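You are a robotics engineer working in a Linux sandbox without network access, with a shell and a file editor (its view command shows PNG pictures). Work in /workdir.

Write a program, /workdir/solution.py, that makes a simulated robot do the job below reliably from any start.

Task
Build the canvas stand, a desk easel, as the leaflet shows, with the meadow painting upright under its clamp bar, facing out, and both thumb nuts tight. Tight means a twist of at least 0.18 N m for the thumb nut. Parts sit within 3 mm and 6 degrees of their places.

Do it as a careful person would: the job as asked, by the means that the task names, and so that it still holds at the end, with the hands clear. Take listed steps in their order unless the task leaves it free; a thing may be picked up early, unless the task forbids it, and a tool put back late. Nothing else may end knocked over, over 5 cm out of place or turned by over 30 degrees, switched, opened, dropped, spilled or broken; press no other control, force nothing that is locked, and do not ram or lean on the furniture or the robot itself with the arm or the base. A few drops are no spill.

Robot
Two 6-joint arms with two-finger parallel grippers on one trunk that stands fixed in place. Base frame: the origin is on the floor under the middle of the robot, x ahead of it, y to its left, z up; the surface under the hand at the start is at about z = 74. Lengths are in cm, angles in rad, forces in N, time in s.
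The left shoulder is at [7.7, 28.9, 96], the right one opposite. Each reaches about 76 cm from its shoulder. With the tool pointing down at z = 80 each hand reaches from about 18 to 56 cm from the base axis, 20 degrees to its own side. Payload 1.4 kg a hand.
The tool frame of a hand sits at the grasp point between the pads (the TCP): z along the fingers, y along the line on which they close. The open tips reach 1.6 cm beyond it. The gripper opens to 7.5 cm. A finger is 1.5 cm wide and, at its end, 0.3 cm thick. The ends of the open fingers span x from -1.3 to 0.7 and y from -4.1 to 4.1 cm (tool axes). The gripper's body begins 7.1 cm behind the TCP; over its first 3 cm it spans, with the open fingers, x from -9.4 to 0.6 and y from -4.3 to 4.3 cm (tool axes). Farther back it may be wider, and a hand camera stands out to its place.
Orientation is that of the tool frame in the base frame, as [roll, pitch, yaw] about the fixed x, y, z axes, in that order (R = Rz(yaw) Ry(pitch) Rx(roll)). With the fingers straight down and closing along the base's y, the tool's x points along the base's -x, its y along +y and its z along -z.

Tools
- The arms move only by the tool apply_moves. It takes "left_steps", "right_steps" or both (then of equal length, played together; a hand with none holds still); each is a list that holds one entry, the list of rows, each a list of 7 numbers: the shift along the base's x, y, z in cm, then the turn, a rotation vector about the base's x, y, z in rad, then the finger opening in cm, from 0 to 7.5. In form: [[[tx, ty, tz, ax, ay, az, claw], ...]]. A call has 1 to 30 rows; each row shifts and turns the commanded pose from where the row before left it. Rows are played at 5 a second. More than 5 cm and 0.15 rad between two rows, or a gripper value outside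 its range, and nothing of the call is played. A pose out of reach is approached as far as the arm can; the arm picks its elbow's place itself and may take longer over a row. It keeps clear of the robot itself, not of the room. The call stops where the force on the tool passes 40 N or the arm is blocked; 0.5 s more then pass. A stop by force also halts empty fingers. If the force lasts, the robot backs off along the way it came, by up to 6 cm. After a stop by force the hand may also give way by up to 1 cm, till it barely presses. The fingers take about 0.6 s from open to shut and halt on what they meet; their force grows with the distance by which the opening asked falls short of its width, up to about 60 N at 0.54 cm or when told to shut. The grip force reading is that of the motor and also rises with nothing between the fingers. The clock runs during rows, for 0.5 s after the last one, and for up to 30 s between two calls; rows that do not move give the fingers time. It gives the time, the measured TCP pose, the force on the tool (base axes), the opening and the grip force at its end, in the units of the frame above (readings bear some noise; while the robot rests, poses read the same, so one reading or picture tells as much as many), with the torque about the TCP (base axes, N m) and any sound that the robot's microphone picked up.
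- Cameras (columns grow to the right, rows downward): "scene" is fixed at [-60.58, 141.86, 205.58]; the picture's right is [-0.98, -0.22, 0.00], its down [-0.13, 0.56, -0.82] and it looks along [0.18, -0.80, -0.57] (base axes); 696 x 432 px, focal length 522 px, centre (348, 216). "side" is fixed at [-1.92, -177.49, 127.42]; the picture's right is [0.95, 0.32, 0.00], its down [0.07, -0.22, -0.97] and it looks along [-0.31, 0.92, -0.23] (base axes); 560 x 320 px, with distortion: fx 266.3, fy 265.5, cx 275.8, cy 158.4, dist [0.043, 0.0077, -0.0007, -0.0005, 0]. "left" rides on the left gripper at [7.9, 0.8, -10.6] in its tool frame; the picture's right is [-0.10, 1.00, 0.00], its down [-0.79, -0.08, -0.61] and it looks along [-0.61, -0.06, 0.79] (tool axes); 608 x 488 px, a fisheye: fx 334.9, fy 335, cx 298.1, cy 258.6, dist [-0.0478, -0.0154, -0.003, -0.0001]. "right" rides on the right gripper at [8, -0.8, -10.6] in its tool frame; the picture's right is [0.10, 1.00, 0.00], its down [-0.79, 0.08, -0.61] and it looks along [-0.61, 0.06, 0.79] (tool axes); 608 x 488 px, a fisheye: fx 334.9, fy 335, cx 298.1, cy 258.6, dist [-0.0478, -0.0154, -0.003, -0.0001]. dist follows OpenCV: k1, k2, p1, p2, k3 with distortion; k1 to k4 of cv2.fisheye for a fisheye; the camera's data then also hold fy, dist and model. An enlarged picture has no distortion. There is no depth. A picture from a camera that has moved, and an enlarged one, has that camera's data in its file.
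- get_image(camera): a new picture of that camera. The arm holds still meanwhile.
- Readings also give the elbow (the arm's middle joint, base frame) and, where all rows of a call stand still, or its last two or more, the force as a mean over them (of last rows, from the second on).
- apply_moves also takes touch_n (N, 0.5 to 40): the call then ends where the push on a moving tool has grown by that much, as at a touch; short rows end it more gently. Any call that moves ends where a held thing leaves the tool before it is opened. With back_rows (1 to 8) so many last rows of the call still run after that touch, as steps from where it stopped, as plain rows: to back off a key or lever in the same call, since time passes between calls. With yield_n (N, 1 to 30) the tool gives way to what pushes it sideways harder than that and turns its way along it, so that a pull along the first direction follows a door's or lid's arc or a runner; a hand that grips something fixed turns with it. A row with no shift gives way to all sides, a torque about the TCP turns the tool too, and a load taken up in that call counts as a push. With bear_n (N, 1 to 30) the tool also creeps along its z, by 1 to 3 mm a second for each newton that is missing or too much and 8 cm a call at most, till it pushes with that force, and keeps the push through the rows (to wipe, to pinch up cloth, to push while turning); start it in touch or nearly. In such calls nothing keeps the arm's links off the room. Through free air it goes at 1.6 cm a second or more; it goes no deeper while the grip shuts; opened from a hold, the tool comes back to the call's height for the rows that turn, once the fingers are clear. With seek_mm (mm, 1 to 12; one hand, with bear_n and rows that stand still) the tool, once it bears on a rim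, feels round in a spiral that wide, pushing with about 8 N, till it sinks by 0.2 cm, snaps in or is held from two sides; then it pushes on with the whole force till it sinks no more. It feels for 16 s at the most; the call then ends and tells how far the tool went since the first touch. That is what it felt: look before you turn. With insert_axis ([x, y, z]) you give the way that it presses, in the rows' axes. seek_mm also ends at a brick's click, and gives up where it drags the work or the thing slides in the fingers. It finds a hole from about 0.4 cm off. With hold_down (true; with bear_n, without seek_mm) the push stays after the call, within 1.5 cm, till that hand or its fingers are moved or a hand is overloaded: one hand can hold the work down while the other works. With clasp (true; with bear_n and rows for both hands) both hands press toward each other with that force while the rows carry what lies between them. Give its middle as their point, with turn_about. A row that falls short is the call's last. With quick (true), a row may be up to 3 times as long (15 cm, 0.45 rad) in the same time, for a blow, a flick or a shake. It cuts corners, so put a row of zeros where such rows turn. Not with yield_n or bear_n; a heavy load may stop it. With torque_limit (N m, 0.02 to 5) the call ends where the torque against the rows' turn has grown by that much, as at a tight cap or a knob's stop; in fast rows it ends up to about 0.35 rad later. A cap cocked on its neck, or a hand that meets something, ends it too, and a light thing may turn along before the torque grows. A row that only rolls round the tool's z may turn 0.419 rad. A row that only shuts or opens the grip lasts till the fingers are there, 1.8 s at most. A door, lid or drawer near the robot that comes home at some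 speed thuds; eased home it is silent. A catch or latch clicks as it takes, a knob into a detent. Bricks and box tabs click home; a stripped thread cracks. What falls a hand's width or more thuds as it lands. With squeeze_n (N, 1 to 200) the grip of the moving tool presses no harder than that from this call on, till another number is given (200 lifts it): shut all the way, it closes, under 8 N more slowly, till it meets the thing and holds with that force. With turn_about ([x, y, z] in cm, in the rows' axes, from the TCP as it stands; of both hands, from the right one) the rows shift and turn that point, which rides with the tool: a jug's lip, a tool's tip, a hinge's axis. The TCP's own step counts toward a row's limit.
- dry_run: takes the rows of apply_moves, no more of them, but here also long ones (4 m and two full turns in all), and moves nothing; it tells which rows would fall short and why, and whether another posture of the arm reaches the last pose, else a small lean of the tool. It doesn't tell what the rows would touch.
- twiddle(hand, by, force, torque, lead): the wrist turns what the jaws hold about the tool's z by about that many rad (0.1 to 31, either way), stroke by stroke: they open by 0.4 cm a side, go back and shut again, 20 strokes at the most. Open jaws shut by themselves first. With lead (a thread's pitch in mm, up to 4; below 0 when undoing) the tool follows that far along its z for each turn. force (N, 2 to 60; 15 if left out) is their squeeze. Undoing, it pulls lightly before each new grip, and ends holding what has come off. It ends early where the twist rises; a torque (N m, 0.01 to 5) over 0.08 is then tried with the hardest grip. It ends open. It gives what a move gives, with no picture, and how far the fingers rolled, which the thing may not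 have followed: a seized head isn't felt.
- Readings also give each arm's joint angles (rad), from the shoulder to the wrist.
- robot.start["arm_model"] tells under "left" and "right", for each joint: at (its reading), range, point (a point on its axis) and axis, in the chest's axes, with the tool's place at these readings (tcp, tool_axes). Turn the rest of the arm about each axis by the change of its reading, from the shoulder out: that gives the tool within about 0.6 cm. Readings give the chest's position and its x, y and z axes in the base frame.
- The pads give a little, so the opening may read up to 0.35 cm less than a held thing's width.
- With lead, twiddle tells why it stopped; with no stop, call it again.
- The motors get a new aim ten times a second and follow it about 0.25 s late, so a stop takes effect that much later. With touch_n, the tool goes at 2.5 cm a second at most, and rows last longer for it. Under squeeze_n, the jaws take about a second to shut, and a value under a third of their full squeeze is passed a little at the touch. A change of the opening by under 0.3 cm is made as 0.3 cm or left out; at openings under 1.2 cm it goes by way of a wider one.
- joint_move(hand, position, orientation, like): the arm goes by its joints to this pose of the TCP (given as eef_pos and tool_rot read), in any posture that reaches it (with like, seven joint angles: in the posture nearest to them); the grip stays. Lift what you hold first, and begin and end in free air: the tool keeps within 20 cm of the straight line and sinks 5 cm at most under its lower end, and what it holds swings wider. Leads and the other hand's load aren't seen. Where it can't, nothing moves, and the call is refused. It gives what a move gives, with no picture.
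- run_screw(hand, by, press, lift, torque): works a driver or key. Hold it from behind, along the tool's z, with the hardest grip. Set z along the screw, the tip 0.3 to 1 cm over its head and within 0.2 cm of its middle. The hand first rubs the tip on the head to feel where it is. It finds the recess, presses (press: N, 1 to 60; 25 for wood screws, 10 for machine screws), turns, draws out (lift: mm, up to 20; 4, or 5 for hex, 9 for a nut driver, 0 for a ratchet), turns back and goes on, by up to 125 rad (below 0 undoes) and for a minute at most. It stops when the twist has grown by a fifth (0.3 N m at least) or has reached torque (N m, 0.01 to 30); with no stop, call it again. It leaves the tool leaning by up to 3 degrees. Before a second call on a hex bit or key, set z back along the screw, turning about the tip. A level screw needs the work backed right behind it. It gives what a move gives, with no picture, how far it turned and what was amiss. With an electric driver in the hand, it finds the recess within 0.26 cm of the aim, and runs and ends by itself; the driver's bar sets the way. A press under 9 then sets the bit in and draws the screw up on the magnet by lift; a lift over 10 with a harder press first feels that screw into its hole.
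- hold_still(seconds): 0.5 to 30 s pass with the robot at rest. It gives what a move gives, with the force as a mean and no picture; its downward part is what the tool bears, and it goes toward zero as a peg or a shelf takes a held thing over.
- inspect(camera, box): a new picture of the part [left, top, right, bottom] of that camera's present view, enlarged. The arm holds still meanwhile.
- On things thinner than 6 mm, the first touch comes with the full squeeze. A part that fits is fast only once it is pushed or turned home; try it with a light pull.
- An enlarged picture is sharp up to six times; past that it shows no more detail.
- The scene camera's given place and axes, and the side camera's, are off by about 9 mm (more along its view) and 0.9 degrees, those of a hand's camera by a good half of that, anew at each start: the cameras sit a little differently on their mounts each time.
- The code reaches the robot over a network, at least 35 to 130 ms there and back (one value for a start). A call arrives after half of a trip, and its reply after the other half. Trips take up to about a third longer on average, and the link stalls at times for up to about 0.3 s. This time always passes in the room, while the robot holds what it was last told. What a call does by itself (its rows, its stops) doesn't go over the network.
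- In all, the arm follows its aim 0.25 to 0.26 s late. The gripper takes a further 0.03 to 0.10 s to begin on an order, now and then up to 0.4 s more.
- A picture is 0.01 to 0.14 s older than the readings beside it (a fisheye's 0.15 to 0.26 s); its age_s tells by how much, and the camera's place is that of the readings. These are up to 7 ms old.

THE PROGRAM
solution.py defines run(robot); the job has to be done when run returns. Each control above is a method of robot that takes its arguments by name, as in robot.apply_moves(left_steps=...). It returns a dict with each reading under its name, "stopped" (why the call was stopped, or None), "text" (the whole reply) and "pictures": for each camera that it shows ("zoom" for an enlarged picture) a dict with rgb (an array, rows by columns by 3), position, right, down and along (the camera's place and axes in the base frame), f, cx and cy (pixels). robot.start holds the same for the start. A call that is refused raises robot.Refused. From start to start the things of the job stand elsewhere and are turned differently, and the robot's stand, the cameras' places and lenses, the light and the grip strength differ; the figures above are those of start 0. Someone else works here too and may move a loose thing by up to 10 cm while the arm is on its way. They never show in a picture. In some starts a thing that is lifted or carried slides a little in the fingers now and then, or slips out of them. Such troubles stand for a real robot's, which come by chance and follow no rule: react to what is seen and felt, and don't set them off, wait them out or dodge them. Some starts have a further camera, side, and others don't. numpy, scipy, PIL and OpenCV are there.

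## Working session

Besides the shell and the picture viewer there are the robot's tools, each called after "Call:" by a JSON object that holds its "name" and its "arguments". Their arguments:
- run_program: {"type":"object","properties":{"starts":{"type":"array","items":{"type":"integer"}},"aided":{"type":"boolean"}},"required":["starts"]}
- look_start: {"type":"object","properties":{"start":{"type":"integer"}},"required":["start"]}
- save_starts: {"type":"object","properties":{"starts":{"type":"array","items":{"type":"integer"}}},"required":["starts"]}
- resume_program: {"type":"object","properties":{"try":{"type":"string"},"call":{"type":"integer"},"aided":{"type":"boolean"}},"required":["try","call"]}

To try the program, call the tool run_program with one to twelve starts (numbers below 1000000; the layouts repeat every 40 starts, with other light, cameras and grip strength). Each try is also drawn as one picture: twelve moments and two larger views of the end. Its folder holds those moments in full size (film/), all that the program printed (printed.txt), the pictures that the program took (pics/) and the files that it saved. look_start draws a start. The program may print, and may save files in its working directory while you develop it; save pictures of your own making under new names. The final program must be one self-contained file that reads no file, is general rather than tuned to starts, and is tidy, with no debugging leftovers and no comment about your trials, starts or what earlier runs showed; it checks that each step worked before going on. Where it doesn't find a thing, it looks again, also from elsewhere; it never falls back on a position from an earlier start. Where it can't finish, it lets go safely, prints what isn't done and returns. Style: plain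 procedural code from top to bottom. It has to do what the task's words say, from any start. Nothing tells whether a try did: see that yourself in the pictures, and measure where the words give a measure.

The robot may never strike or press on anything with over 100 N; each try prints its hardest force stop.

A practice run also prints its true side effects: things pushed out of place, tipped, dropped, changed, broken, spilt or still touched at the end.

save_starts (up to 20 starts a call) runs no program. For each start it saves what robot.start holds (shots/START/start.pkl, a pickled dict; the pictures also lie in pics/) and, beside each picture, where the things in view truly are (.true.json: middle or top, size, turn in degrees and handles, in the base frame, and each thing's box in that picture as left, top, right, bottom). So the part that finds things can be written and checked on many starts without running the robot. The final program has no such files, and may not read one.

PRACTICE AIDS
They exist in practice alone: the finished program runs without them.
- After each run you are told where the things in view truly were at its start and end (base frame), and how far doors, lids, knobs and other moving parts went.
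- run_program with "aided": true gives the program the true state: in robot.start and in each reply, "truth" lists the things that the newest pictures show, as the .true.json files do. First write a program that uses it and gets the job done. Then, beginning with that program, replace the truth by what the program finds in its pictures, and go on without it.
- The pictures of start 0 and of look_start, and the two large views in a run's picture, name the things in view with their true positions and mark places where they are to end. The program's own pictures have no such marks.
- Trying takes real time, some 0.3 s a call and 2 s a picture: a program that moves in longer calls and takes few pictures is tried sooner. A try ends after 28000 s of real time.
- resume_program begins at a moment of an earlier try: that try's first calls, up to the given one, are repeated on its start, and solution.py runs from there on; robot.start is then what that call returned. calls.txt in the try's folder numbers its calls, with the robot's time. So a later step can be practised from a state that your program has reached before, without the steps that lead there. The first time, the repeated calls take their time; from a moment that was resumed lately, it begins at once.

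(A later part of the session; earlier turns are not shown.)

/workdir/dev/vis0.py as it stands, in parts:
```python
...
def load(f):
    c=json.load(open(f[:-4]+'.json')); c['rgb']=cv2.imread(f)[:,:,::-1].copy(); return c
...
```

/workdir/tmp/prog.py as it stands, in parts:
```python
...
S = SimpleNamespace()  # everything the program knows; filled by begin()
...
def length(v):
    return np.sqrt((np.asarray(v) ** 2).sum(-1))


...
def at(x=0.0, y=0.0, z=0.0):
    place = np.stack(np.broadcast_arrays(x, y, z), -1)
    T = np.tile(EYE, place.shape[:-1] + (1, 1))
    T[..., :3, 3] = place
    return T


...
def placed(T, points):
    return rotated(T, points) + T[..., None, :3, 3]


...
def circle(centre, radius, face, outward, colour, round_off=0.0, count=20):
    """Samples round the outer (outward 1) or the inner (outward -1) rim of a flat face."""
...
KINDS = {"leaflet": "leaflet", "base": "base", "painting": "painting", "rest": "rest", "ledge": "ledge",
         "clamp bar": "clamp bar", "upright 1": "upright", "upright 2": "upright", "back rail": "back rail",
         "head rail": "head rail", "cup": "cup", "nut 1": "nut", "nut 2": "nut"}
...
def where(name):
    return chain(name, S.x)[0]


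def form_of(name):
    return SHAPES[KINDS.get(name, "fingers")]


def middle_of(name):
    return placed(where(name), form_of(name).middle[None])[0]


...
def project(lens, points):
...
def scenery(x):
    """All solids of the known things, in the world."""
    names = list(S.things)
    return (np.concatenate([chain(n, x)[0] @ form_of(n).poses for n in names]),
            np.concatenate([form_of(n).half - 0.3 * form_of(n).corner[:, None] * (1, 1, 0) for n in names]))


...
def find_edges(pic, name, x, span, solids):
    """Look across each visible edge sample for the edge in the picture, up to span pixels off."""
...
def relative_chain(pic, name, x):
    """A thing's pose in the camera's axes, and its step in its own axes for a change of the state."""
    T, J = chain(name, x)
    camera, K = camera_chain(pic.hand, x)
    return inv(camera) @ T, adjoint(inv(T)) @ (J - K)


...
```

```bash
cd /workdir; cat src/6_planning.py src/7_motion.py src/8_steps.py src/9_main.py; cat dev/tools.py dev/mont.py dev/truth.py
```

```text
# ------------------------------------------------------------------------------------ reach and room

TRUNK = shape([box(at(2, 0, 90), (20, 72, 4), None), box(at(0, 0, 100), (9, 9, 120), None),
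               box(at(6, 30, 96), (11, 11, 12), None), box(at(6, -30, 96), (11, 11, 12), None),
               box(at(65, 76, 88), (60, 16, 28), None), box(at(65, -76, 88), (60, 16, 28), None)])
BALL_SLACK = np.r_[0.3 * (HAND_BALLS[:, 4] == 0), [0.8] * len(ARM_BALLS)]
OUTER_BALLS = np.r_[np.arange(len(HAND_BALLS)), np.arange(4, len(ARM_BALLS)) + len(HAND_BALLS)]
HOME = {hand: np.array([0.55 * SIDE[hand], -0.55, 1.95, 1.25, 0, 0]) for hand in HANDS}


def reach(hand, T):
    """True joint angles for tool poses, and the room (about in rad) that is left to the arm's limits."""
    offsets, _, flange = S.x[ARM_SLOT[hand]].reshape(6, 6)[:3]
    joints, stretch = arm_joints(true_root(hand), T @ inv(nudge(flange)))
    read = joints - offsets
    return joints, np.minimum(np.minimum(read - JOINT_LOW, JOINT_HIGH - read).min(-1), stretch / 5)


def layout(*without):
    """World poses of the things that lie or stand about."""
    return {name: where(name) for name, thing in S.things.items() if name not in without and thing.parent not in HANDS}


def distance_to(form, T, points, horizon=8.0):
    """Distance of points from a thing; points beyond the horizon count as that far."""
    gaps = np.full(points.shape[:-1], horizon)
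    near = length(points - placed(T, form.middle[None])) < form.reach + horizon
    gaps[near] = np.minimum(depth_to(T @ form.poses, form.half, form.corner, points[near]).min(0), horizon)
    return gaps


def arm_gap(hand, joints, opening, world):
    """How far an arm stays from the table, the trunk and the things."""
    centres = ball_centres(hand, joints, opening)[..., OUTER_BALLS, :]
    gaps = np.minimum(centres[..., 2] - TABLE_Z, distance_to(TRUNK, EYE, centres))
    for name, T in world.items():
        gaps = np.minimum(gaps, distance_to(form_of(name), T, centres))
    return (gaps - (BALL_RADII + BALL_SLACK)[OUTER_BALLS]).min(-1)


def thing_gap(name, poses, world):
    """How far a thing in each of these poses stays from the trunk and the other things."""
    form = form_of(name)
    skin = placed(poses, form.skin[::2])
    gaps = distance_to(TRUNK, EYE, skin).min(-1)
    for other, T in world.items():
        near = length(placed(poses, form.middle[None]) - placed(T, form_of(other).middle[None]))[..., 0] \
            < form.reach + form_of(other).reach + 4
        if near.any():
            theirs = placed(inv(poses[near]) @ T, form_of(other).skin[::3])
            gaps[near] = np.minimum(gaps[near], np.minimum(distance_to(form_of(other), T, skin[near], 4.0).min(-1),
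                                                           distance_to(form, EYE, theirs, 4.0).min(-1)))
    return gaps


def bulk(hand, joints):
    """An arm and what it holds as a few large balls: centres and radii."""
    frames = arm_frames(true_root(hand), joints)
    rough = np.array([[-0.4, 0, 0.3, 1.5], [-1.8, 0, -2.5, 2.6], [-2.3, 0, -6.5, 4.2], [-6.5, 0, -6.8, 4.2], [3, 0, -12, 1.5]])
    rough[:2, 3] += S.arm[hand].opening / 2
    rough[2:4, 3] += S.arm[hand].opening / 4
    rough = np.vstack([rough, HAND_BALLS[HAND_BALLS[:, 3] > 1.5, :4]]
                      + [np.c_[placed(S.things[n].pose, form_of(n).skin[::9]), 0 * form_of(n).skin[::9, 0]] for n in children(hand)])
    return (np.concatenate([placed(frames[-1], rough[:, :3]), ball_centres(hand, joints, 0)[..., len(HAND_BALLS):, :]], -2),
            np.r_[rough[:, 3], BALL_RADII[len(HAND_BALLS):]])


def mutual_gap(hand, joints, others):
    """How far an arm stays from the other arm in any of the given postures."""
    (mine, my_radii), (theirs, their_radii) = bulk(hand, joints), bulk(OTHER[hand], np.atleast_2d(others))
    theirs, their_radii = theirs.reshape(-1, 3), np.tile(their_radii, len(theirs))
    squares = dot(mine, mine)[..., None] + dot(theirs, theirs) - 2 * mine @ theirs.T
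    return ((np.sqrt(np.maximum(squares, 0)) - their_radii).min(-1) - my_radii).min(-1)


def travel_gap(hand, joints, world):
    """The least gap of an arm with its load in these postures."""
    gaps = np.minimum(arm_gap(hand, joints, S.arm[hand].opening, world),
                      mutual_gap(hand, joints, true_joints(OTHER[hand])) - 2)
    for name in children(hand):
        poses = arm_frames(true_root(hand), joints)[-1] @ S.things[name].pose
        skin = placed(poses, form_of(name).skin[::3])
        links = ball_centres(hand, joints, 0)[..., len(HAND_BALLS):len(HAND_BALLS) + 9, :]
        gaps = np.minimum.reduce([gaps, thing_gap(name, poses, world), skin[..., 2].min(-1) - TABLE_Z,
                                  length(skin[..., None, :] - links[..., None, :, :]).min((-1, -2)) - 4.5])
    return gaps


def route(hand, goal, margin=2.5):
    """Joint waypoints from where the arm is to the goal, clear of everything; None if none is found."""
    world, start = layout(), true_joints(hand)
    ends = travel_gap(hand, np.array([start, goal]), world)

    def free(a, b):
        way = np.linspace(a, b, int(np.abs(b - a).max() / 0.025) + 2)
        need = np.minimum.reduce([margin + 0 * way[:, 0], ends[0] - 0.3 + 6 * np.abs(way - start).max(1),
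                                  ends[1] - 0.3 + 6 * np.abs(way - goal).max(1)])
        return all((travel_gap(hand, way[part], world) >= need[part]).all()
                   for part in (slice(2, None, 5), slice(None)) if len(way[part]))

    def effort(a, b):
        return length((a - b) * (1.5, 1.5, 1.2, 0.7, 0.7, 0.5))

    if free(start, goal):
        return np.array([goal])
    count = 500
    vias = start + S.random.uniform(0, 1, (count, 1)) * (goal - start) + S.random.uniform(0, 1, (count, 1)) * (
        S.random.normal(size=(count, 6)) * 0.6 - (0, 0.7, 0, 0, 0, 0))
    vias = np.clip(vias, JOINT_LOW + 0.2 + (0, 0.4, 0.5, 0, 0, 0), JOINT_HIGH - 0.2)
    vias = vias[travel_gap(hand, vias, world) > margin + 0.5]
    onward, backward = [], []
    for via in vias[np.argsort(effort(start, vias) + effort(vias, goal))][:150:2]:
        reached, reaches = free(start, via), free(via, goal)
        if reached and reaches:
            return np.array([via, goal])
        onward += [via] * reached
        backward += [via] * reaches
    pairs = sorted(((a, b) for a in onward for b in backward), key=lambda pair: effort(*pair))
    for a, b in pairs[:40]:
        if free(a, b):
            return np.array([a, b, goal])
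    return None


# ------------------------------------------------------------------------------------ moving and looking

def note(reply):
    S.reply = reply
    for hand in HANDS:
        if hand + "_joint angles" in reply:
            note_joints(hand, read_joints(reply, hand))
            S.arm[hand].opening = reply[hand + "_grip_width"]
    return reply


def check_hold(hand):
    for name in children(hand):
        if S.arm[hand].opening < 0.5:
            raise Trouble(f"the {name} left the fingers")


def play(hand, steps, **options):
    """Play rows of shift and turn.  Returns why they were cut short, or None."""
    rows = [[float(v) for v in (*step, S.arm[hand].claw)] for step in steps]
    for first in range(0, len(rows), 30):
        stopped = note(S.robot.apply_moves(**{hand + "_steps": [rows[first:first + 30]]}, **options))["stopped"]
        check_hold(hand)
        if stopped:
            return stopped
    return None


def follow(hand, path, pace=1.0, **options):
    """Move through true joint waypoints, counted from where the arm is; pace 1 is 3 cm a row."""
    arm, path = S.arm[hand], np.vstack([true_joints(hand), path])
    way = np.vstack([np.linspace(a, b, int(np.abs(b - a).max() / 0.01) + 2) for a, b in zip(path, path[1:])])
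    way += arm.joints - path[0]
    poses = arm_frames(arm.root, way)[-1]
    far, angle = apart(poses[:-1], poses[1:])
    effort = np.r_[0, np.cumsum(np.maximum.reduce([far / 3, angle / 0.1, np.abs(np.diff(way, axis=0)).max(1) / 0.12]))]
    count = int(effort[-1] / pace) + 1
    speeds = np.r_[0.4, 0.7, np.ones(count - 1), 0.6, 0.3] if count > 3 else np.ones(count)
    marks = np.r_[0, np.cumsum(speeds)] / speeds.sum() * effort[-1]
    poses = arm_frames(arm.root, np.stack([np.interp(marks, effort, angles) for angles in way.T], 1))[-1]
    steps = np.hstack([np.diff(poses[:, :3, 3], axis=0), step_of(poses[1:] @ inv(poses[:-1]))[:, :3]])
    return play(hand, np.vstack([steps, np.zeros((1, 6))]), **options)


def straight(hand, goal, pace=0.5, **options):
    """One straight move of the tool toward a true pose."""
    start = where(hand)
    far, angle = apart(start, goal)
    joints, room = reach(hand, between(start, goal, np.linspace(0, 1, int(max(far, 20 * angle)) + 2)))
    if room.min() < min(room[0], 0) - 0.06:
        raise Trouble(f"the {hand} hand cannot reach there")
    return follow(hand, joints[1:] - joints[0] + true_joints(hand), pace, **options)


def glide(hand, goal, pace=0.5, within=0.15, tries=3, tip=ZERO):
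    """Move straight to a pose and trim what the soft joints leave over; tip is the point that counts."""
    for _ in range(tries):
        stopped = straight(hand, goal, pace)
        far, angle = apart(where(hand) @ at(*tip), goal @ at(*tip))
        if stopped:
            raise Trouble(f"the {hand} hand was stopped: {stopped}")
        if far < within and angle < 0.003 + within / 12:
            break
    return far


def travel(hand, goal, pace=1.0):
    """Go to true joint angles by a free way; the other arm makes room if it has to."""
    other = OTHER[hand]
    for attempt in range(4):
        blocked = mutual_gap(hand, np.linspace(true_joints(hand), goal, 12), true_joints(other)).min() < 5
        if (blocked or attempt) and not children(other) and np.abs(true_joints(other) - HOME[other]).max() > 0.2:
            way = route(other, HOME[other])
            if way is not None:
                follow(other, way, 1.3)
        way = route(hand, goal, 2.5 if attempt < 2 else 1.2)
        if way is not None:
            stopped = follow(hand, way, pace if children(hand) else 1.3)
            if np.abs(true_joints(hand) - goal).max() < 0.12:
                return
            if stopped:
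                raise Trouble(f"the {hand} hand was stopped: {stopped}")
    raise Trouble(f"no free way was found for the {hand} hand")


def set_claw(hand, opening, squeeze=200):
    S.arm[hand].claw = float(np.clip(opening, 0, 7.5))
    play(hand, np.zeros((1, 6)), squeeze_n=squeeze)


def snap(hand, focus=None, radius=None):
    """A picture from a hand's camera; with a focus, an enlarged one of the ball round that point."""
    if focus is None:
        note(S.robot.hold_still(seconds=0.5))
        return prepare(hand, S.robot.get_image(camera=hand)["pictures"][hand])
    lens, seen = S.robot.start["pictures"][hand], placed(inv(camera_chain(hand, S.x)[0]), focus[None])[0]
    half = int(np.clip(lens["f"] * radius / length(seen), 50, 200))
    u, v = np.clip(project(lens, seen), half, np.array(lens["rgb"].shape[1::-1]) - half - 1).astype(int).tolist()
    return prepare(hand, S.robot.inspect(camera=hand, box=[u - half, v - half, u + half, v + half])["pictures"]["zoom"])


def chart_table(pic):
    """Add what a picture shows of the table top to its map."""
    seen = placed(inv(camera_chain(pic.hand, S.x)[0]), S.floor)
    spots = cell(pic, project(pic.lens, seen))
    shown = (pic.cover[spots] > 100) & (seen[:, 2] > 0) & ~claimed(pic, S.things)[spots]
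    S.grey_votes += shown * (pic.odds[0][spots] - 0.6)


def table_margin(points):
    """How far points lie inside the table's outline."""
    top = cv2.morphologyEx((S.grey_votes > 0.1).reshape(MAP_CELLS).astype(np.uint8), cv2.MORPH_OPEN, np.ones((5, 5)))
    _, labels, stats, _ = cv2.connectedComponentsWithStats(top)
    inside = S.floor[labels.ravel() == 1 + stats[1:, cv2.CC_STAT_AREA].argmax(), :2]
    corners = cv2.convexHull(inside.astype(np.float32))[:, 0]
    inward = unit(np.roll(corners, -1, 0) - corners)[:, ::-1] * (-1, 1)
    return (points[..., :2] @ inward.T - dot(corners, inward)).min(-1)


MAP_CELLS = (85, 151)


# ------------------------------------------------------------------------------------ finding things

def gaze(eye, target, roll, hand):
    """Tool poses that put the hand's camera at the eye with the target in the free part of its picture."""
    sight = unit(target - eye)
    outward = unit((eye - S.arm[hand].root[:3, 3]) * (1, 1, 0))
    T = aimed(eye, sight, -Z - outward) @ turn(2, roll) @ turn(1, 0.28)
    return T @ at(*-S.arm[hand].mount[:3, 3])


def search_picture(pic, names, any_way=False):
    for name in names:
        if name == "rest":
            if "painting" in S.things:
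                settle(pic, name, where("painting") @ at(z=-REST_FLOOR))
        else:
            discover(pic, name, any_way)


def survey():
    """Look over the table from several sides with each hand, to find the things and to learn the arms' errors."""
    for hand in HANDS:
        pic = prepare(hand, S.robot.start["pictures"][hand])
        commit(*fit(pic, [hand], S.x, (28, 20, 14, 9, 6, 4, 3, 2))[:2])
        travel(hand, reach(hand, at(z=6) @ where(hand))[0])
    views = (((20, 14, 113), (50, 5), 0), ((22, 30, 116), (68, 20), 0), ((26, 44, 110), (44, 36), 0.1),
             ((36, 26, 116), (45, 5), 1.0), ((28, 0, 108), (48, -12), -0.6), ((34, 8, 114), (52, 16), -1.3),
             ((20, 22, 100), (58, 0), 0.4))
    for hand in HANDS:
        travel(OTHER[hand], HOME[OTHER[hand]])
        for eye, target, roll in views:
            mirror = np.array([1, SIDE[hand], 1])
            joints, room = reach(hand, gaze(eye * mirror, (*target, TABLE_Z) * mirror, roll * SIDE[hand], hand))
            travel(hand, np.clip(joints, JOINT_LOW + 0.12, JOINT_HIGH - 0.12))
            pic = snap(hand)
            absorb(pic)
            search_picture(pic, [name for name in KINDS if name not in S.things])
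            chart_table(pic)


def begin(robot):
    start = robot.start
    S.robot, S.random, S.things, S.arm = robot, np.random.default_rng(0), {}, {}
    S.x, S.P = np.zeros(STATE), np.diag(np.r_[ARM_SPREAD, ARM_SPREAD, np.zeros(STATE - 72)] ** 2)
    S.floor = np.stack(grid(np.arange(MAP_CELLS[0]) + 10.0, np.arange(MAP_CELLS[1]) - 75.0, [TABLE_Z]), -1)
    S.grey_votes = np.zeros(len(S.floor))
    for hand in HANDS:
        lens, joints = start["pictures"][hand], read_joints(start, hand)
        root = at(*start["chest position"]) @ at(6, 30 * SIDE[hand])
        mount = inv(arm_frames(root, joints)[-1]) @ aimed(lens["position"], lens["along"], lens["right"])
        S.arm[hand] = SimpleNamespace(root=root, mount=mount, joints=joints, grey=None, claw=7.5)
    note(start)


def run(robot):
    begin(robot)
    survey()
import sys,pickle,time,os
sys.path.insert(0,'/workdir/tmp'); sys.path.insert(0,'/workdir/dev')
import prog as G
from prog import *
from truth import things
from mont import mont
np.set_printoptions(precision=3,suppress=True,linewidth=200)
TN={'easel base':'base','easel upright':'upright','easel ledge':'ledge','back rail':'back rail','clamp bar':'clamp bar','head rail':'head rail','thumb nut':'nut','small brush cup':'cup','poppy meadow painting':'painting','canvas rest':'rest','leaflet':'leaflet'}
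def true_pose(t):
    k=TN[t['name']]; f=SHAPES[k]; c=t['centre']; R=turn(2,np.radians(t['yaw']))
    if k=='leaflet': return at(c[0],c[1],74)@R
    if k=='painting': return at(c[0],c[1],74.8)@R
    if k=='upright': return at(c[0],c[1],74.6)@R@turn(0,-PI/2)@at(z=-11.55)
    return at(c[0],c[1],0)@R@f.lies[0]
def truth_poses(s):
    out={}
    for t in things(s):
        k=TN[t['name']]; n=k if k in KINDS else (k+' 1' if k+' 1' not in out else k+' 2')
        out[n]=true_pose(t)
    return out
def load_start(s):
    return SimpleNamespace(start=pickle.load(open(f'/workdir/shots/{s}/start.pkl','rb')))
def overlay(pic,names=None,scale=1,x=None,flip=True):
    x=S.x if x is None else x
    im=cv2.resize(pic.lens['rgb'][:,:,::-1],None,fx=scale,fy=scale,interpolation=cv2.INTER_CUBIC)
    sol=scenery(x) if S.things else None
    for n in (names or list(S.things)):
        e=find_edges(pic,n,x,2,sol)
        if e is None: continue
        u=project(pic.lens,placed(relative_chain(pic,n,x)[0],e.points))
        good=(np.abs(e.offset)<1.3)*e.weight*np.clip(e.agree/0.15,0,1)/np.where(e.rim,1,.4)
        for p,g,r in zip((u+.5)*scale-.5,good,e.rim):
            cv2.circle(im,(int(p[0]*16),int(p[1]*16)),int(13*scale**.5),((255,0,255) if r else (255,255,0)) if g>.5 else (0,0,255),-1,cv2.LINE_AA,4)
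    return im[::-1,::-1].copy() if flip else im
import cv2,numpy as np,sys,glob
def mont(files,out,cols=3,flip=False,size=None,label=True):
    I=[]
    for f in files:
        a=cv2.imread(f) if isinstance(f,str) else f.copy()
        if flip: a=a[::-1,::-1].copy()
        if size: 
            s=size/max(a.shape[:2]); a=cv2.resize(a,None,fx=s,fy=s,interpolation=cv2.INTER_AREA if s<1 else cv2.INTER_CUBIC)
        if label and isinstance(f,str): cv2.putText(a,f.split('/')[-1][:-4],(3,14),0,0.5,(255,0,255),1)
        I.append(a)
    H=max(a.shape[0] for a in I);W=max(a.shape[1] for a in I)
    I=[cv2.copyMakeBorder(a,0,H-a.shape[0],0,W-a.shape[1],0) for a in I]
    while len(I)%cols: I.append(np.zeros_like(I[0]))
    cv2.imwrite(out,np.vstack([np.hstack(I[i:i+cols]) for i in range(0,len(I),cols)]))
if __name__=='__main__':
    run=glob.glob('runs/'+sys.argv[1]+'*')[0]
    cols=int(sys.argv[2]); size=int(sys.argv[3]); flip=sys.argv[4]=='f'
    fs=[]
    for a in sys.argv[5:]:
        if '-' in a:
            i,j=map(int,a.split('-')); 
            for k in range(i,j+1): fs+=sorted(glob.glob(f'{run}/pics/{k:03d}_*.png'))
        else: fs+=sorted(glob.glob(f'{run}/pics/{int(a):03d}_*.png'))
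    mont(fs,'tmp/a.png',cols,flip,size)
import json,glob,pickle
def things(s):
    th={}
    for f in sorted(glob.glob(f'/workdir/shots/{s}/pics/*.true.json')):
        for t in json.load(open(f))['things']:
            th[(t['name'],tuple(t['centre']))]=t
    return [th[k] for k in sorted(th)]
```

View /workdir/start0/pics/000_scene.png

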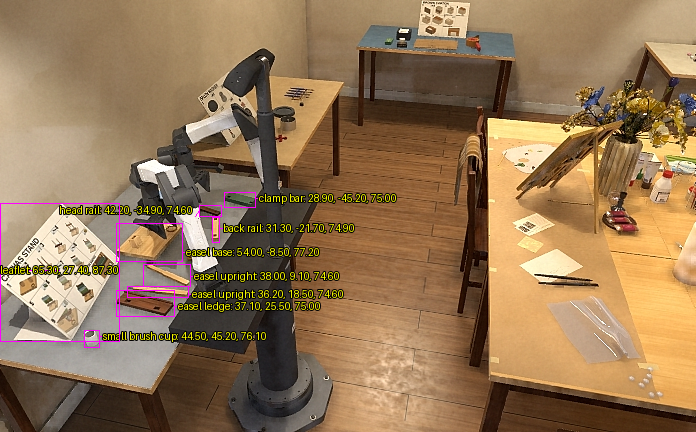

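```bash
cd /workdir; ls runs/007_start11 runs/007_start11/pics | head -80; cat runs/007_start11/calls.txt | head -20; ls tmp; cat solution.py | head -60; cat shots/0/pics/000_scene.true.json | head -c 1500
```

```text
runs/007_start11:
calls.txt
film
film.png
log.pkl
pics
printed.txt
solution.py

runs/007_start11/pics:
000_left.json
000_left.png
000_right.json
000_right.png
000_scene.json
000_scene.png
000_side.json
000_side.png
007_left.json
007_left.png
011_left.json
011_left.png
015_left.json
015_left.png
019_left.json
019_left.png
026_right.json
026_right.png
028_right.json
028_right.png
030_right.json
030_right.png
033_right.json
033_right.png
035_right.json
035_right.png
039_right.json
039_right.png
042_right.json
042_right.png
044_right.json
044_right.png
047_right.json
047_right.png
050_right.json
050_right.png
1 1.6 s apply_moves
2 2.8 s apply_moves
3 3.8 s apply_moves
4 7.9 s apply_moves
5 9.1 s apply_moves
6 9.2 s get_image
7 12.8 s apply_moves
8 13.8 s apply_moves
9 13.9 s get_image
10 19.5 s apply_moves
11 20.4 s apply_moves
12 20.5 s get_image
13 26.1 s apply_moves
14 27.1 s apply_moves
15 27.2 s get_image
16 31.4 s apply_moves
17 35.0 s apply_moves
18 36.0 s apply_moves
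19 37.5 s apply_moves
20 37.6 s get_image
a.png
b005.pkl
b006.pkl
cams005.pkl
k.py
m0.png
m1.png
prog.py
rows_left.pkl
rows_right.pkl
startcams0.pkl
startcams1.pkl
import numpy as np, cv2, time, pickle
from scipy.spatial.transform import Rotation as Ro

def rot(v): return Ro.from_rotvec(np.asarray(v,float)).as_matrix()
def pose_of(r,h):
    return np.array(r[h+'_eef_pos'],float), Ro.from_euler('xyz',r[h+'_tool_rot']).as_matrix()
DOWN=np.diag([-1.,1,-1])
class Rig:
    def __init__(s,robot):
        s.robot=robot; s.last=robot.start
        s.cmd={h:pose_of(robot.start,h) for h in ('left','right')}
        s.claw={h:7.5 for h in ('left','right')}
    def go(s,h,p,R,claw=None,step=3.0,astep=0.12,rest=0,**kw):
        p0,R0=s.cmd[h]
        if claw is not None: s.claw[h]=claw
        d=np.asarray(p,float)-p0; w=Ro.from_matrix(R@R0.T).as_rotvec()
        n=max(1,int(np.ceil(max(np.linalg.norm(d)/step,np.linalg.norm(w)/astep))))
        rows=[list(d/n)+list(w/n)+[s.claw[h]]]*n+[[0]*6+[s.claw[h]]]*rest
        for i in range(0,len(rows),30):
            r=s.robot.apply_moves(**{h+'_steps':[[[float(x) for x in q] for q in rows[i:i+30]]]},**kw)
            s.last=r
            if r['stopped']: print('STOP',r['stopped']); break
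        s.cmd[h]=(np.asarray(p,float),R)
        return r
def project(c,P):
    P=np.atleast_2d(P)-c['position']
    x,y,z=P@c['right'],P@c['down'],P@c['along']
    if c.get('model')=='fisheye':
        r=np.hypot(x,y); th=np.arctan2(r,z); k=c['dist']
        td=th*(1+k[0]*th**2+k[1]*th**4+k[2]*th**6+k[3]*th**8)
        return np.stack([c['f']*td*x/(r+1e-12)+c['cx'],c['fy']*td*y/(r+1e-12)+c['cy']],1)
    return np.stack([c['f']*x/z+c['cx'],c['f']*y/z+c['cy']],1)
def zoom_at(robot,h,c,P,half):
    u,v=project(c,P)[0]
    return robot.inspect(camera=h,box=[int(u-half),int(v-half),int(u+half),int(v+half)])
LO=np.array([-2.583,-1.536,0.035,-1.536,-1.536,-2.059]); HI=np.array([3.019,2.059,3.054,1.536,1.536,2.059])
R0=np.array([[0,0,1.],[0,1,0],[-1,0,0]])
def ik(h,p,R):
    M=np.diag([1,-1.,1]) if h=='left' else np.eye(3)
    p=M@np.asarray(p,float); R=M@R@M
    W=p-16.63*R[:,2]-4.4*R[:,0]-[6,-30,96]
    q1=np.arctan2(W[1],W[0]); A=rot([0,0,-q1])@R@R0.T
    be=-np.arcsin(np.clip(A[1,0],-1,1)); ph=np.arctan2(-A[2,0],A[0,0]); q7=np.arctan2(-A[1,2],A[1,1])
    r=np.hypot(W[0],W[1])-2-7.4*np.cos(ph); z=W[2]+7.4*np.sin(ph)
    L1,L2=26.4,25.224; ce=(r*r+z*z-L1*L1-L2*L2)/(2*L1*L2); e=np.arccos(np.clip(ce,-1,1))
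    q2=np.arctan2(r,z)-np.arctan2(L2*np.sin(e),L1+L2*np.cos(e)); q4=e+0.2402
    q=np.array([q1,q2,q4,ph-(q2+q4-np.pi/2),be,q7])
    return q,min((q-LO).min(),(HI-q).min(),(L1+L2-np.hypot(r,z))/10)
def tool(z,x):
    z=np.array(z,float); z/=np.linalg.norm(z); x=np.array(x,float); x=x-z*(x@z); x/=np.linalg.norm(x)
    return np.array([x,np.cross(z,x),z]).T
def goto(g,h,p,R,claw=None,n=2,**kw):
    for i in range(n):
        g.cmd[h]=pose_of(g.last,h); r=g.go(h,p,R,claw,rest=1,**kw)
    return r
def run(robot):
    g=Rig(robot); log=[]
    def snap(h,tag):
        r=robot.get_image(camera=h); c=r['pictures'][h]
        log.append(dict(h=h,tag=tag,cam=c,read={k:v for k,v in g.last.items() if k.startswith(('left','right'))},truth=r.get('truth'))); return c
{"time_s": 0.0, "things": [{"name": "easel base", "centre": [54.0, -8.5, 77.2], "size": [22.0, 17.0, 6.5], "yaw": -92.0, "tilt": 0, "foot_top_z": [74.0, 80.5], "box": [116, 223, 182, 261]}, {"name": "easel upright", "centre": [38.0, 9.1, 74.6], "size": [2.0, 1.2, 23.1], "yaw": -107.0, "tilt": 90, "foot_top_z": [74.0, 75.2], "box": [143, 264, 190, 286]}, {"name": "easel upright", "centre": [36.2, 18.5, 74.6], "size": [2.0, 1.2, 23.1], "yaw": -86.0, "tilt": 90, "foot_top_z": [74.0, 75.2], "box": [127, 286, 188, 297]}, {"name": "easel ledge", "centre": [37.1, 25.5, 75.0], "size": [20.0, 5.2, 2.1], "yaw": -5.0, "tilt": 0, "foot_top_z": [74.0, 76.1], "box": [116, 290, 174, 316]}, {"name": "back rail", "centre": [31.3, -21.7, 74.9], "size": [15.6, 2.7, 1.8], "yaw": -67.0, "tilt": 0, "foot_top_z": [74.0, 75.8], "box": [212, 217, 219, 242]}, {"name": "clamp bar", "centre": [28.9, -45.2, 75.0], "size": [15.6, 5.1, 2.0], "yaw": -11.0, "tilt": 0, "foot_top_z": [74.0, 76.0], "box": [224, 192, 255, 207]}, {"name": "head rail", "centre":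 [42.2, -34.9, 74.6], "size": [15.6, 2.4, 1.2], "yaw": -15.0, "tilt": 0, "foot_top_z": [74.0, 75.2], "box": [199, 205, 221, 216]}, {"name": "poppy meadow painting", "centre": [56.7, -31.8, 81.3], "size": [18.0, 1.6, 13.0], "yaw": -100.0, "tilt": 0, "foot_top_z": [74.8, 87.8]}, {"name": "small brush cup", "centre": [44.5, 45.2, 76.1], "size": [3.7, 3.7, 4.2], "yaw": 178.0, "tilt": 0, "foot_top_z": [74.0, 78.2], "box": [84, 330, 99, 347]}, {"name": "thumb nut
```

```bash
cd /workdir; ls runs/003_start0/pics runs/004_start0/pics | grep png | tr '\n' ' '; python3 dev/mont.py 003 4 400 f 0-60
```

```text
000_left.png 000_right.png 000_scene.png 000_side.png 002_left.png 003_zoom.png 004_zoom.png 005_zoom.png 006_zoom.png 007_zoom.png 008_zoom.png 000_left.png 000_right.png 000_scene.png 000_side.png 002_left.png 003_zoom.png 004_zoom.png 005_zoom.png 006_zoom.png 007_zoom.png 008_zoom.png 009_zoom.png 010_zoom.png 011_zoom.png 012_zoom.png 013_zoom.png 014_zoom.png 015_zoom.png 016_zoom.png 017_zoom.png 
```

View /workdir/tmp/a.png

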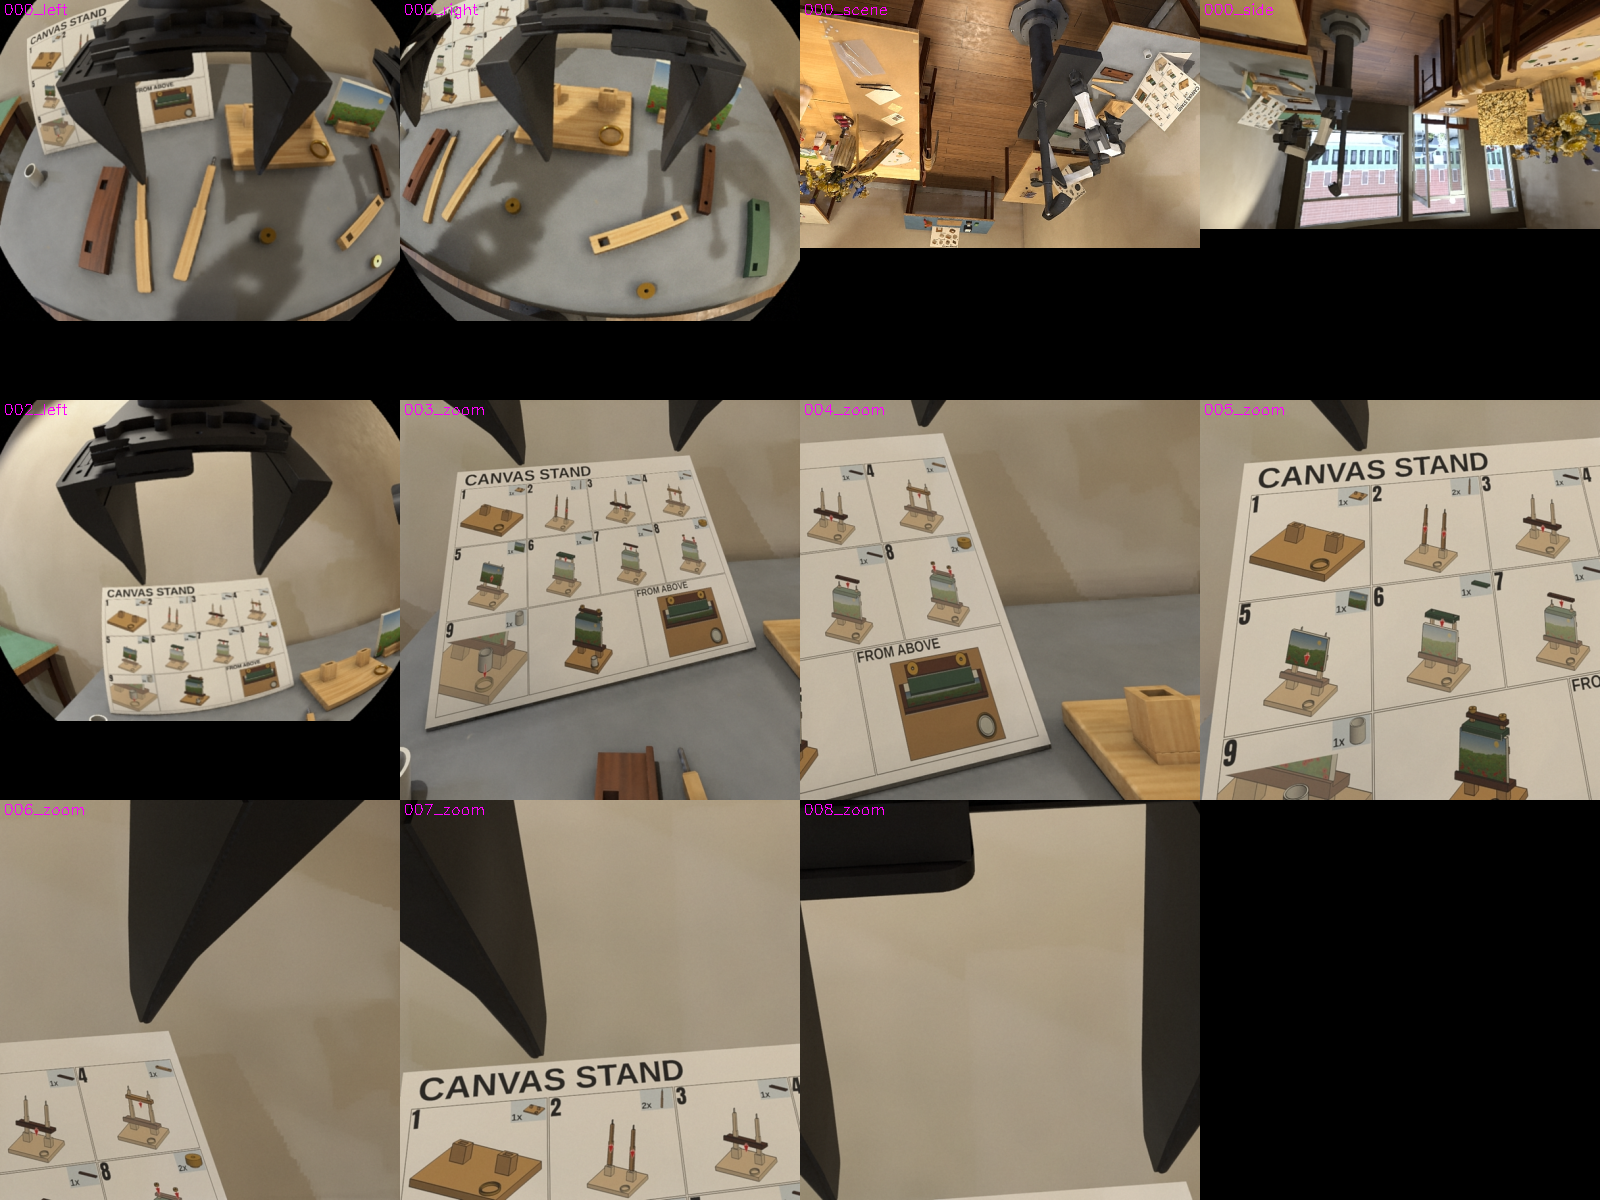

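```bash
cd /workdir; python3 dev/mont.py 004 4 480 f 5-16
```

```text
(no output)
```

View /workdir/tmp/a.png

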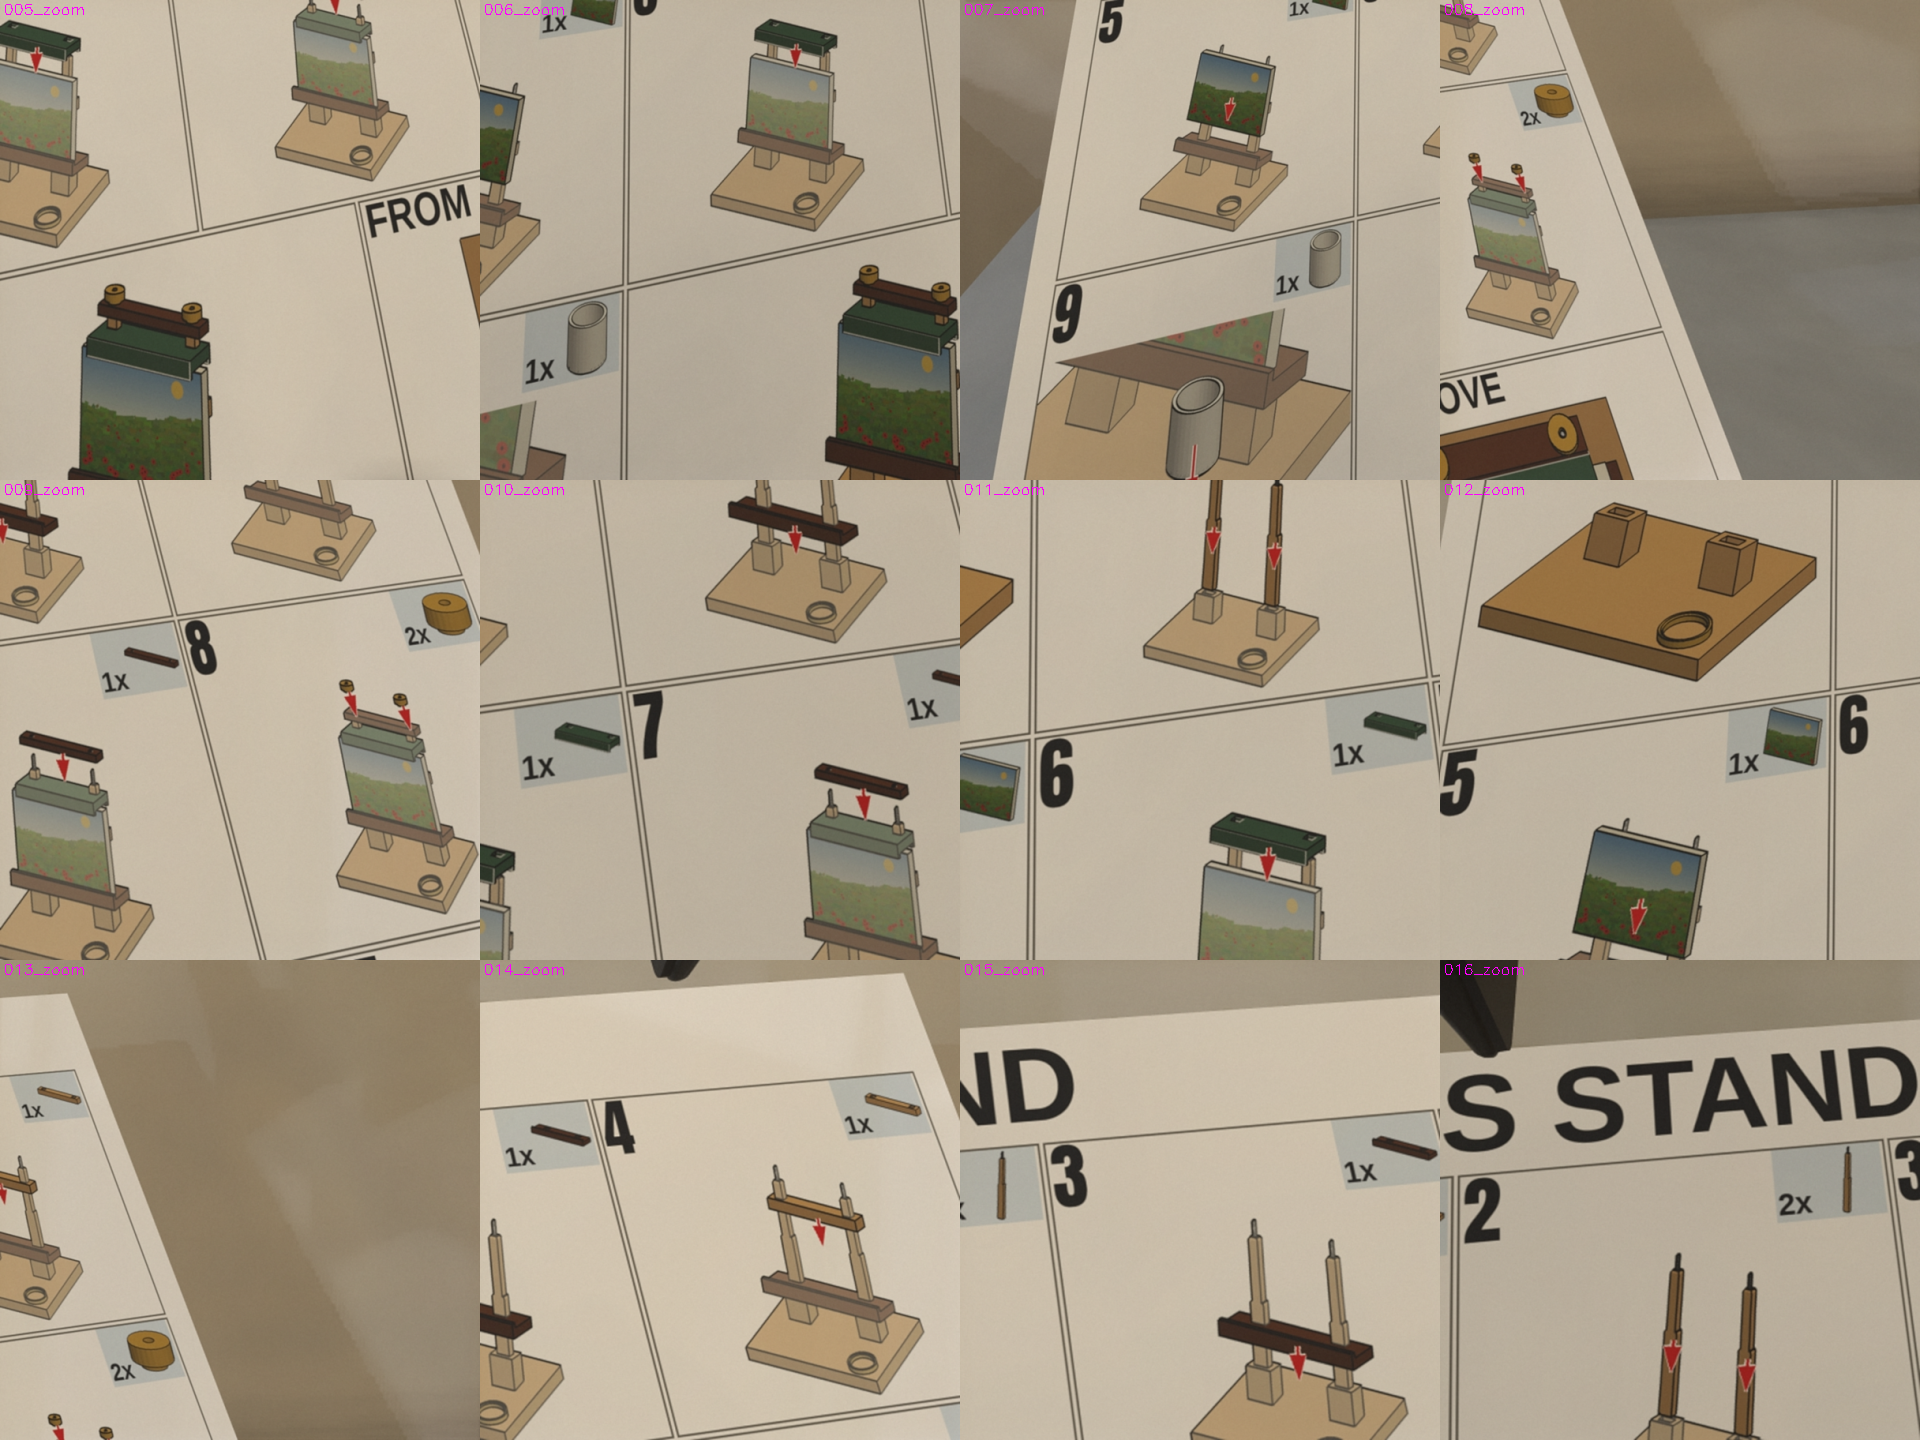

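```bash
cd /workdir; cat > dev/hook.py <<'EOF'


# =============================== DEV HOOK (never in the final program)
import pickle, time, os, copy, traceback, builtins
np.set_printoptions(precision=2, suppress=True, linewidth=200)
D = SimpleNamespace(n=0, log=[], truth=None, t0=time.time(), clock=0, pics=0)
TN={'easel base':'base','easel upright':'upright','easel ledge':'ledge','back rail':'back rail','clamp bar':'clamp bar','head rail':'head rail','thumb nut':'nut','small brush cup':'cup','poppy meadow painting':'painting','canvas rest':'rest','leaflet':'leaflet'}
_f=open('dbg.txt','w')
def dbg(*a):
    builtins.print(f'[{D.n:4d} {D.clock:6.1f}]',*a,file=_f,flush=True)
def print(*a):
    builtins.print(f'[{D.n}]',*a); dbg('PRINT',*a)
class Proxy:
    def __init__(s,r): s.r=r; s.start=r.start; s.Refused=r.Refused
    def __getattr__(s,name):
        f=getattr(s.r,name)
        def call(**kw):
            rep=f(**kw); D.n+=1
            D.clock=rep.get('clock',D.clock)
            if rep.get('truth') is not None: D.truth=rep['truth']
            D.log.append((D.n,name,kw,{k:v for k,v in rep.items() if k!='pictures'}))
            if rep.get('stopped'): dbg('STOPPED',name,rep['stopped'])
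            return rep
        return call
def snapshot():
    return copy.deepcopy({k:v for k,v in vars(S).items() if k not in('robot',)})
def overlay(pic,scale=1.5):
    im=cv2.resize(pic.lens['rgb'][:,:,::-1],None,fx=scale,fy=scale,interpolation=cv2.INTER_CUBIC)
    sol=scenery(S.x) if S.things else None
    for n in list(S.things):
        e=find_edges(pic,n,S.x,2,sol)
        if e is None: continue
        u=project(pic.lens,placed(relative_chain(pic,n,S.x)[0],e.points))
        good=(np.abs(e.offset)<1.3)*e.weight*np.clip(e.agree/0.15,0,1)/np.where(e.rim,1,.4)
        for p,g,r in zip((u+.5)*scale-.5,good,e.rim):
            cv2.circle(im,(int(p[0]*16),int(p[1]*16)),int(13*scale**.5),((255,0,255) if r else (255,255,0)) if g>.5 else (0,0,255),-1,cv2.LINE_AA,4)
    return im[::-1,::-1].copy()
def box_centre(n):
    p=placed(where(n),form_of(n).skin); return (p.min(0)+p.max(0))/2
def compare(names=None):
    if not D.truth: return ''
    th=D.truth['things'] if isinstance(D.truth,dict) else D.truth
    out=[]
    for n in (names or S.things):
        c=[t for t in th if TN.get(t['name'])==KINDS[n] and 'centre' in t]
        if c and n in S.things:
            d=min((middle_of(n)-np.array(t['centre']) for t in c),key=length)
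            out.append(f'{n}:({d[0]:.1f},{d[1]:.1f},{d[2]:.1f})')
    return ' '.join(out)
_absorb=absorb
def absorb(pic,*a,**k):
    t=time.time()
    os.makedirs('st',exist_ok=True)
    pickle.dump((pic.hand,pic.lens,{k_:v for k_,v in snapshot().items() if k_ not in('floor','grey_votes','reply')},a,k),open(f'st/{D.n:04d}.pkl','wb'))
    before={n:relative_chain(pic,n,S.x)[0] for n in S.things}
    sh=_absorb(pic,*a,**k)
    mv={n:length((relative_chain(pic,n,S.x)[0]@at(*form_of(n).middle)-before[n]@at(*form_of(n).middle))[:3,3]) for n in sh if n in S.things}
    dbg('absorb',pic.hand,'zoom' if pic.lens.get('model')!='fisheye' else '',' '.join(f'{n}={v:.2f}'+(f'/{mv[n]:.2f}' if n in mv else '') for n,v in sh.items()),f'{time.time()-t:.1f}s')
    os.makedirs('ov',exist_ok=True); cv2.imwrite(f'ov/{D.n:04d}.jpg',overlay(pic),[1,85])
    return sh
_discover=discover
def discover(pic,name,*a,**k):
    r=_discover(pic,name,*a,**k); dbg('  discover',name,np.array(r),compare([name]) if name in S.things else '')
    if name in S.things: cv2.imwrite(f'ov/{D.n:04d}.jpg',overlay(pic),[1,85])
    return r
def checkpoint(tag):
    dbg('CHECKPOINT',tag,compare()); pickle.dump(snapshot(),open(f'ck_{D.n}.pkl','wb'))
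def traced(name,ck=False):
    f=globals().get(name)
    if f is None: return
    def g(*a,**k):
        t=time.time(); args=' '.join(str(v) for v in a if isinstance(v,(str,int,float)))
        if ck: checkpoint(name+' '+args)
        dbg('>',name,args)
        try: r=f(*a,**k)
        except Trouble as e:
            dbg('<',name,args,'TROUBLE',e); raise
        dbg('<',name,args,r if isinstance(r,(str,float,bool,int)) else '',f'{time.time()-t:.1f}s'); return r
    globals()[name]=g
_begin=begin
def begin(robot):
    if RESUME:
        vars(S).update(pickle.load(open(f'/workdir/runs/{RESUME[0]}/ck_{RESUME[1]}.pkl','rb'))); D.n=RESUME[1]
        robot.start=pickle.load(open(f'/workdir/runs/{RESUME[0]}/start.pkl','rb')); S.robot=robot
    else: _begin(robot)
    pickle.dump(robot.start,open('start.pkl','wb'))
_run=run
def run(robot):
    try: _run(Proxy(robot))
    except Exception:
        dbg(traceback.format_exc()); raise
    finally:
        checkpoint('end'); pickle.dump(D.log,open('log.pkl','wb')); builtins.print('calls',D.n,'clock',D.clock,'real',round(time.time()-D.t0))
RESUME=None
EOF
cat > dev/build.sh <<'EOF'
#!/bin/bash
# build.sh [extra.py] [RUN CALL]
cd /workdir && cat src/[0-9]*.py > tmp/prog.py && cat tmp/prog.py dev/hook.py dev/trace.py > solution.py
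[ -n "$1" ] && [ "$1" != "-" ] && cat "$1" >> solution.py
[ -n "$2" ] && echo "RESUME=('$(basename $(ls -d runs/$2*))',$3)" >> solution.py
python3 -m py_compile solution.py
EOF
cat > dev/trace.py <<'EOF'
traced('survey'); traced('travel')
EOF
cp solution.py dev/old_probe.py; dev/build.sh; wc -l solution.py
```

```text
1233 solution.py
```

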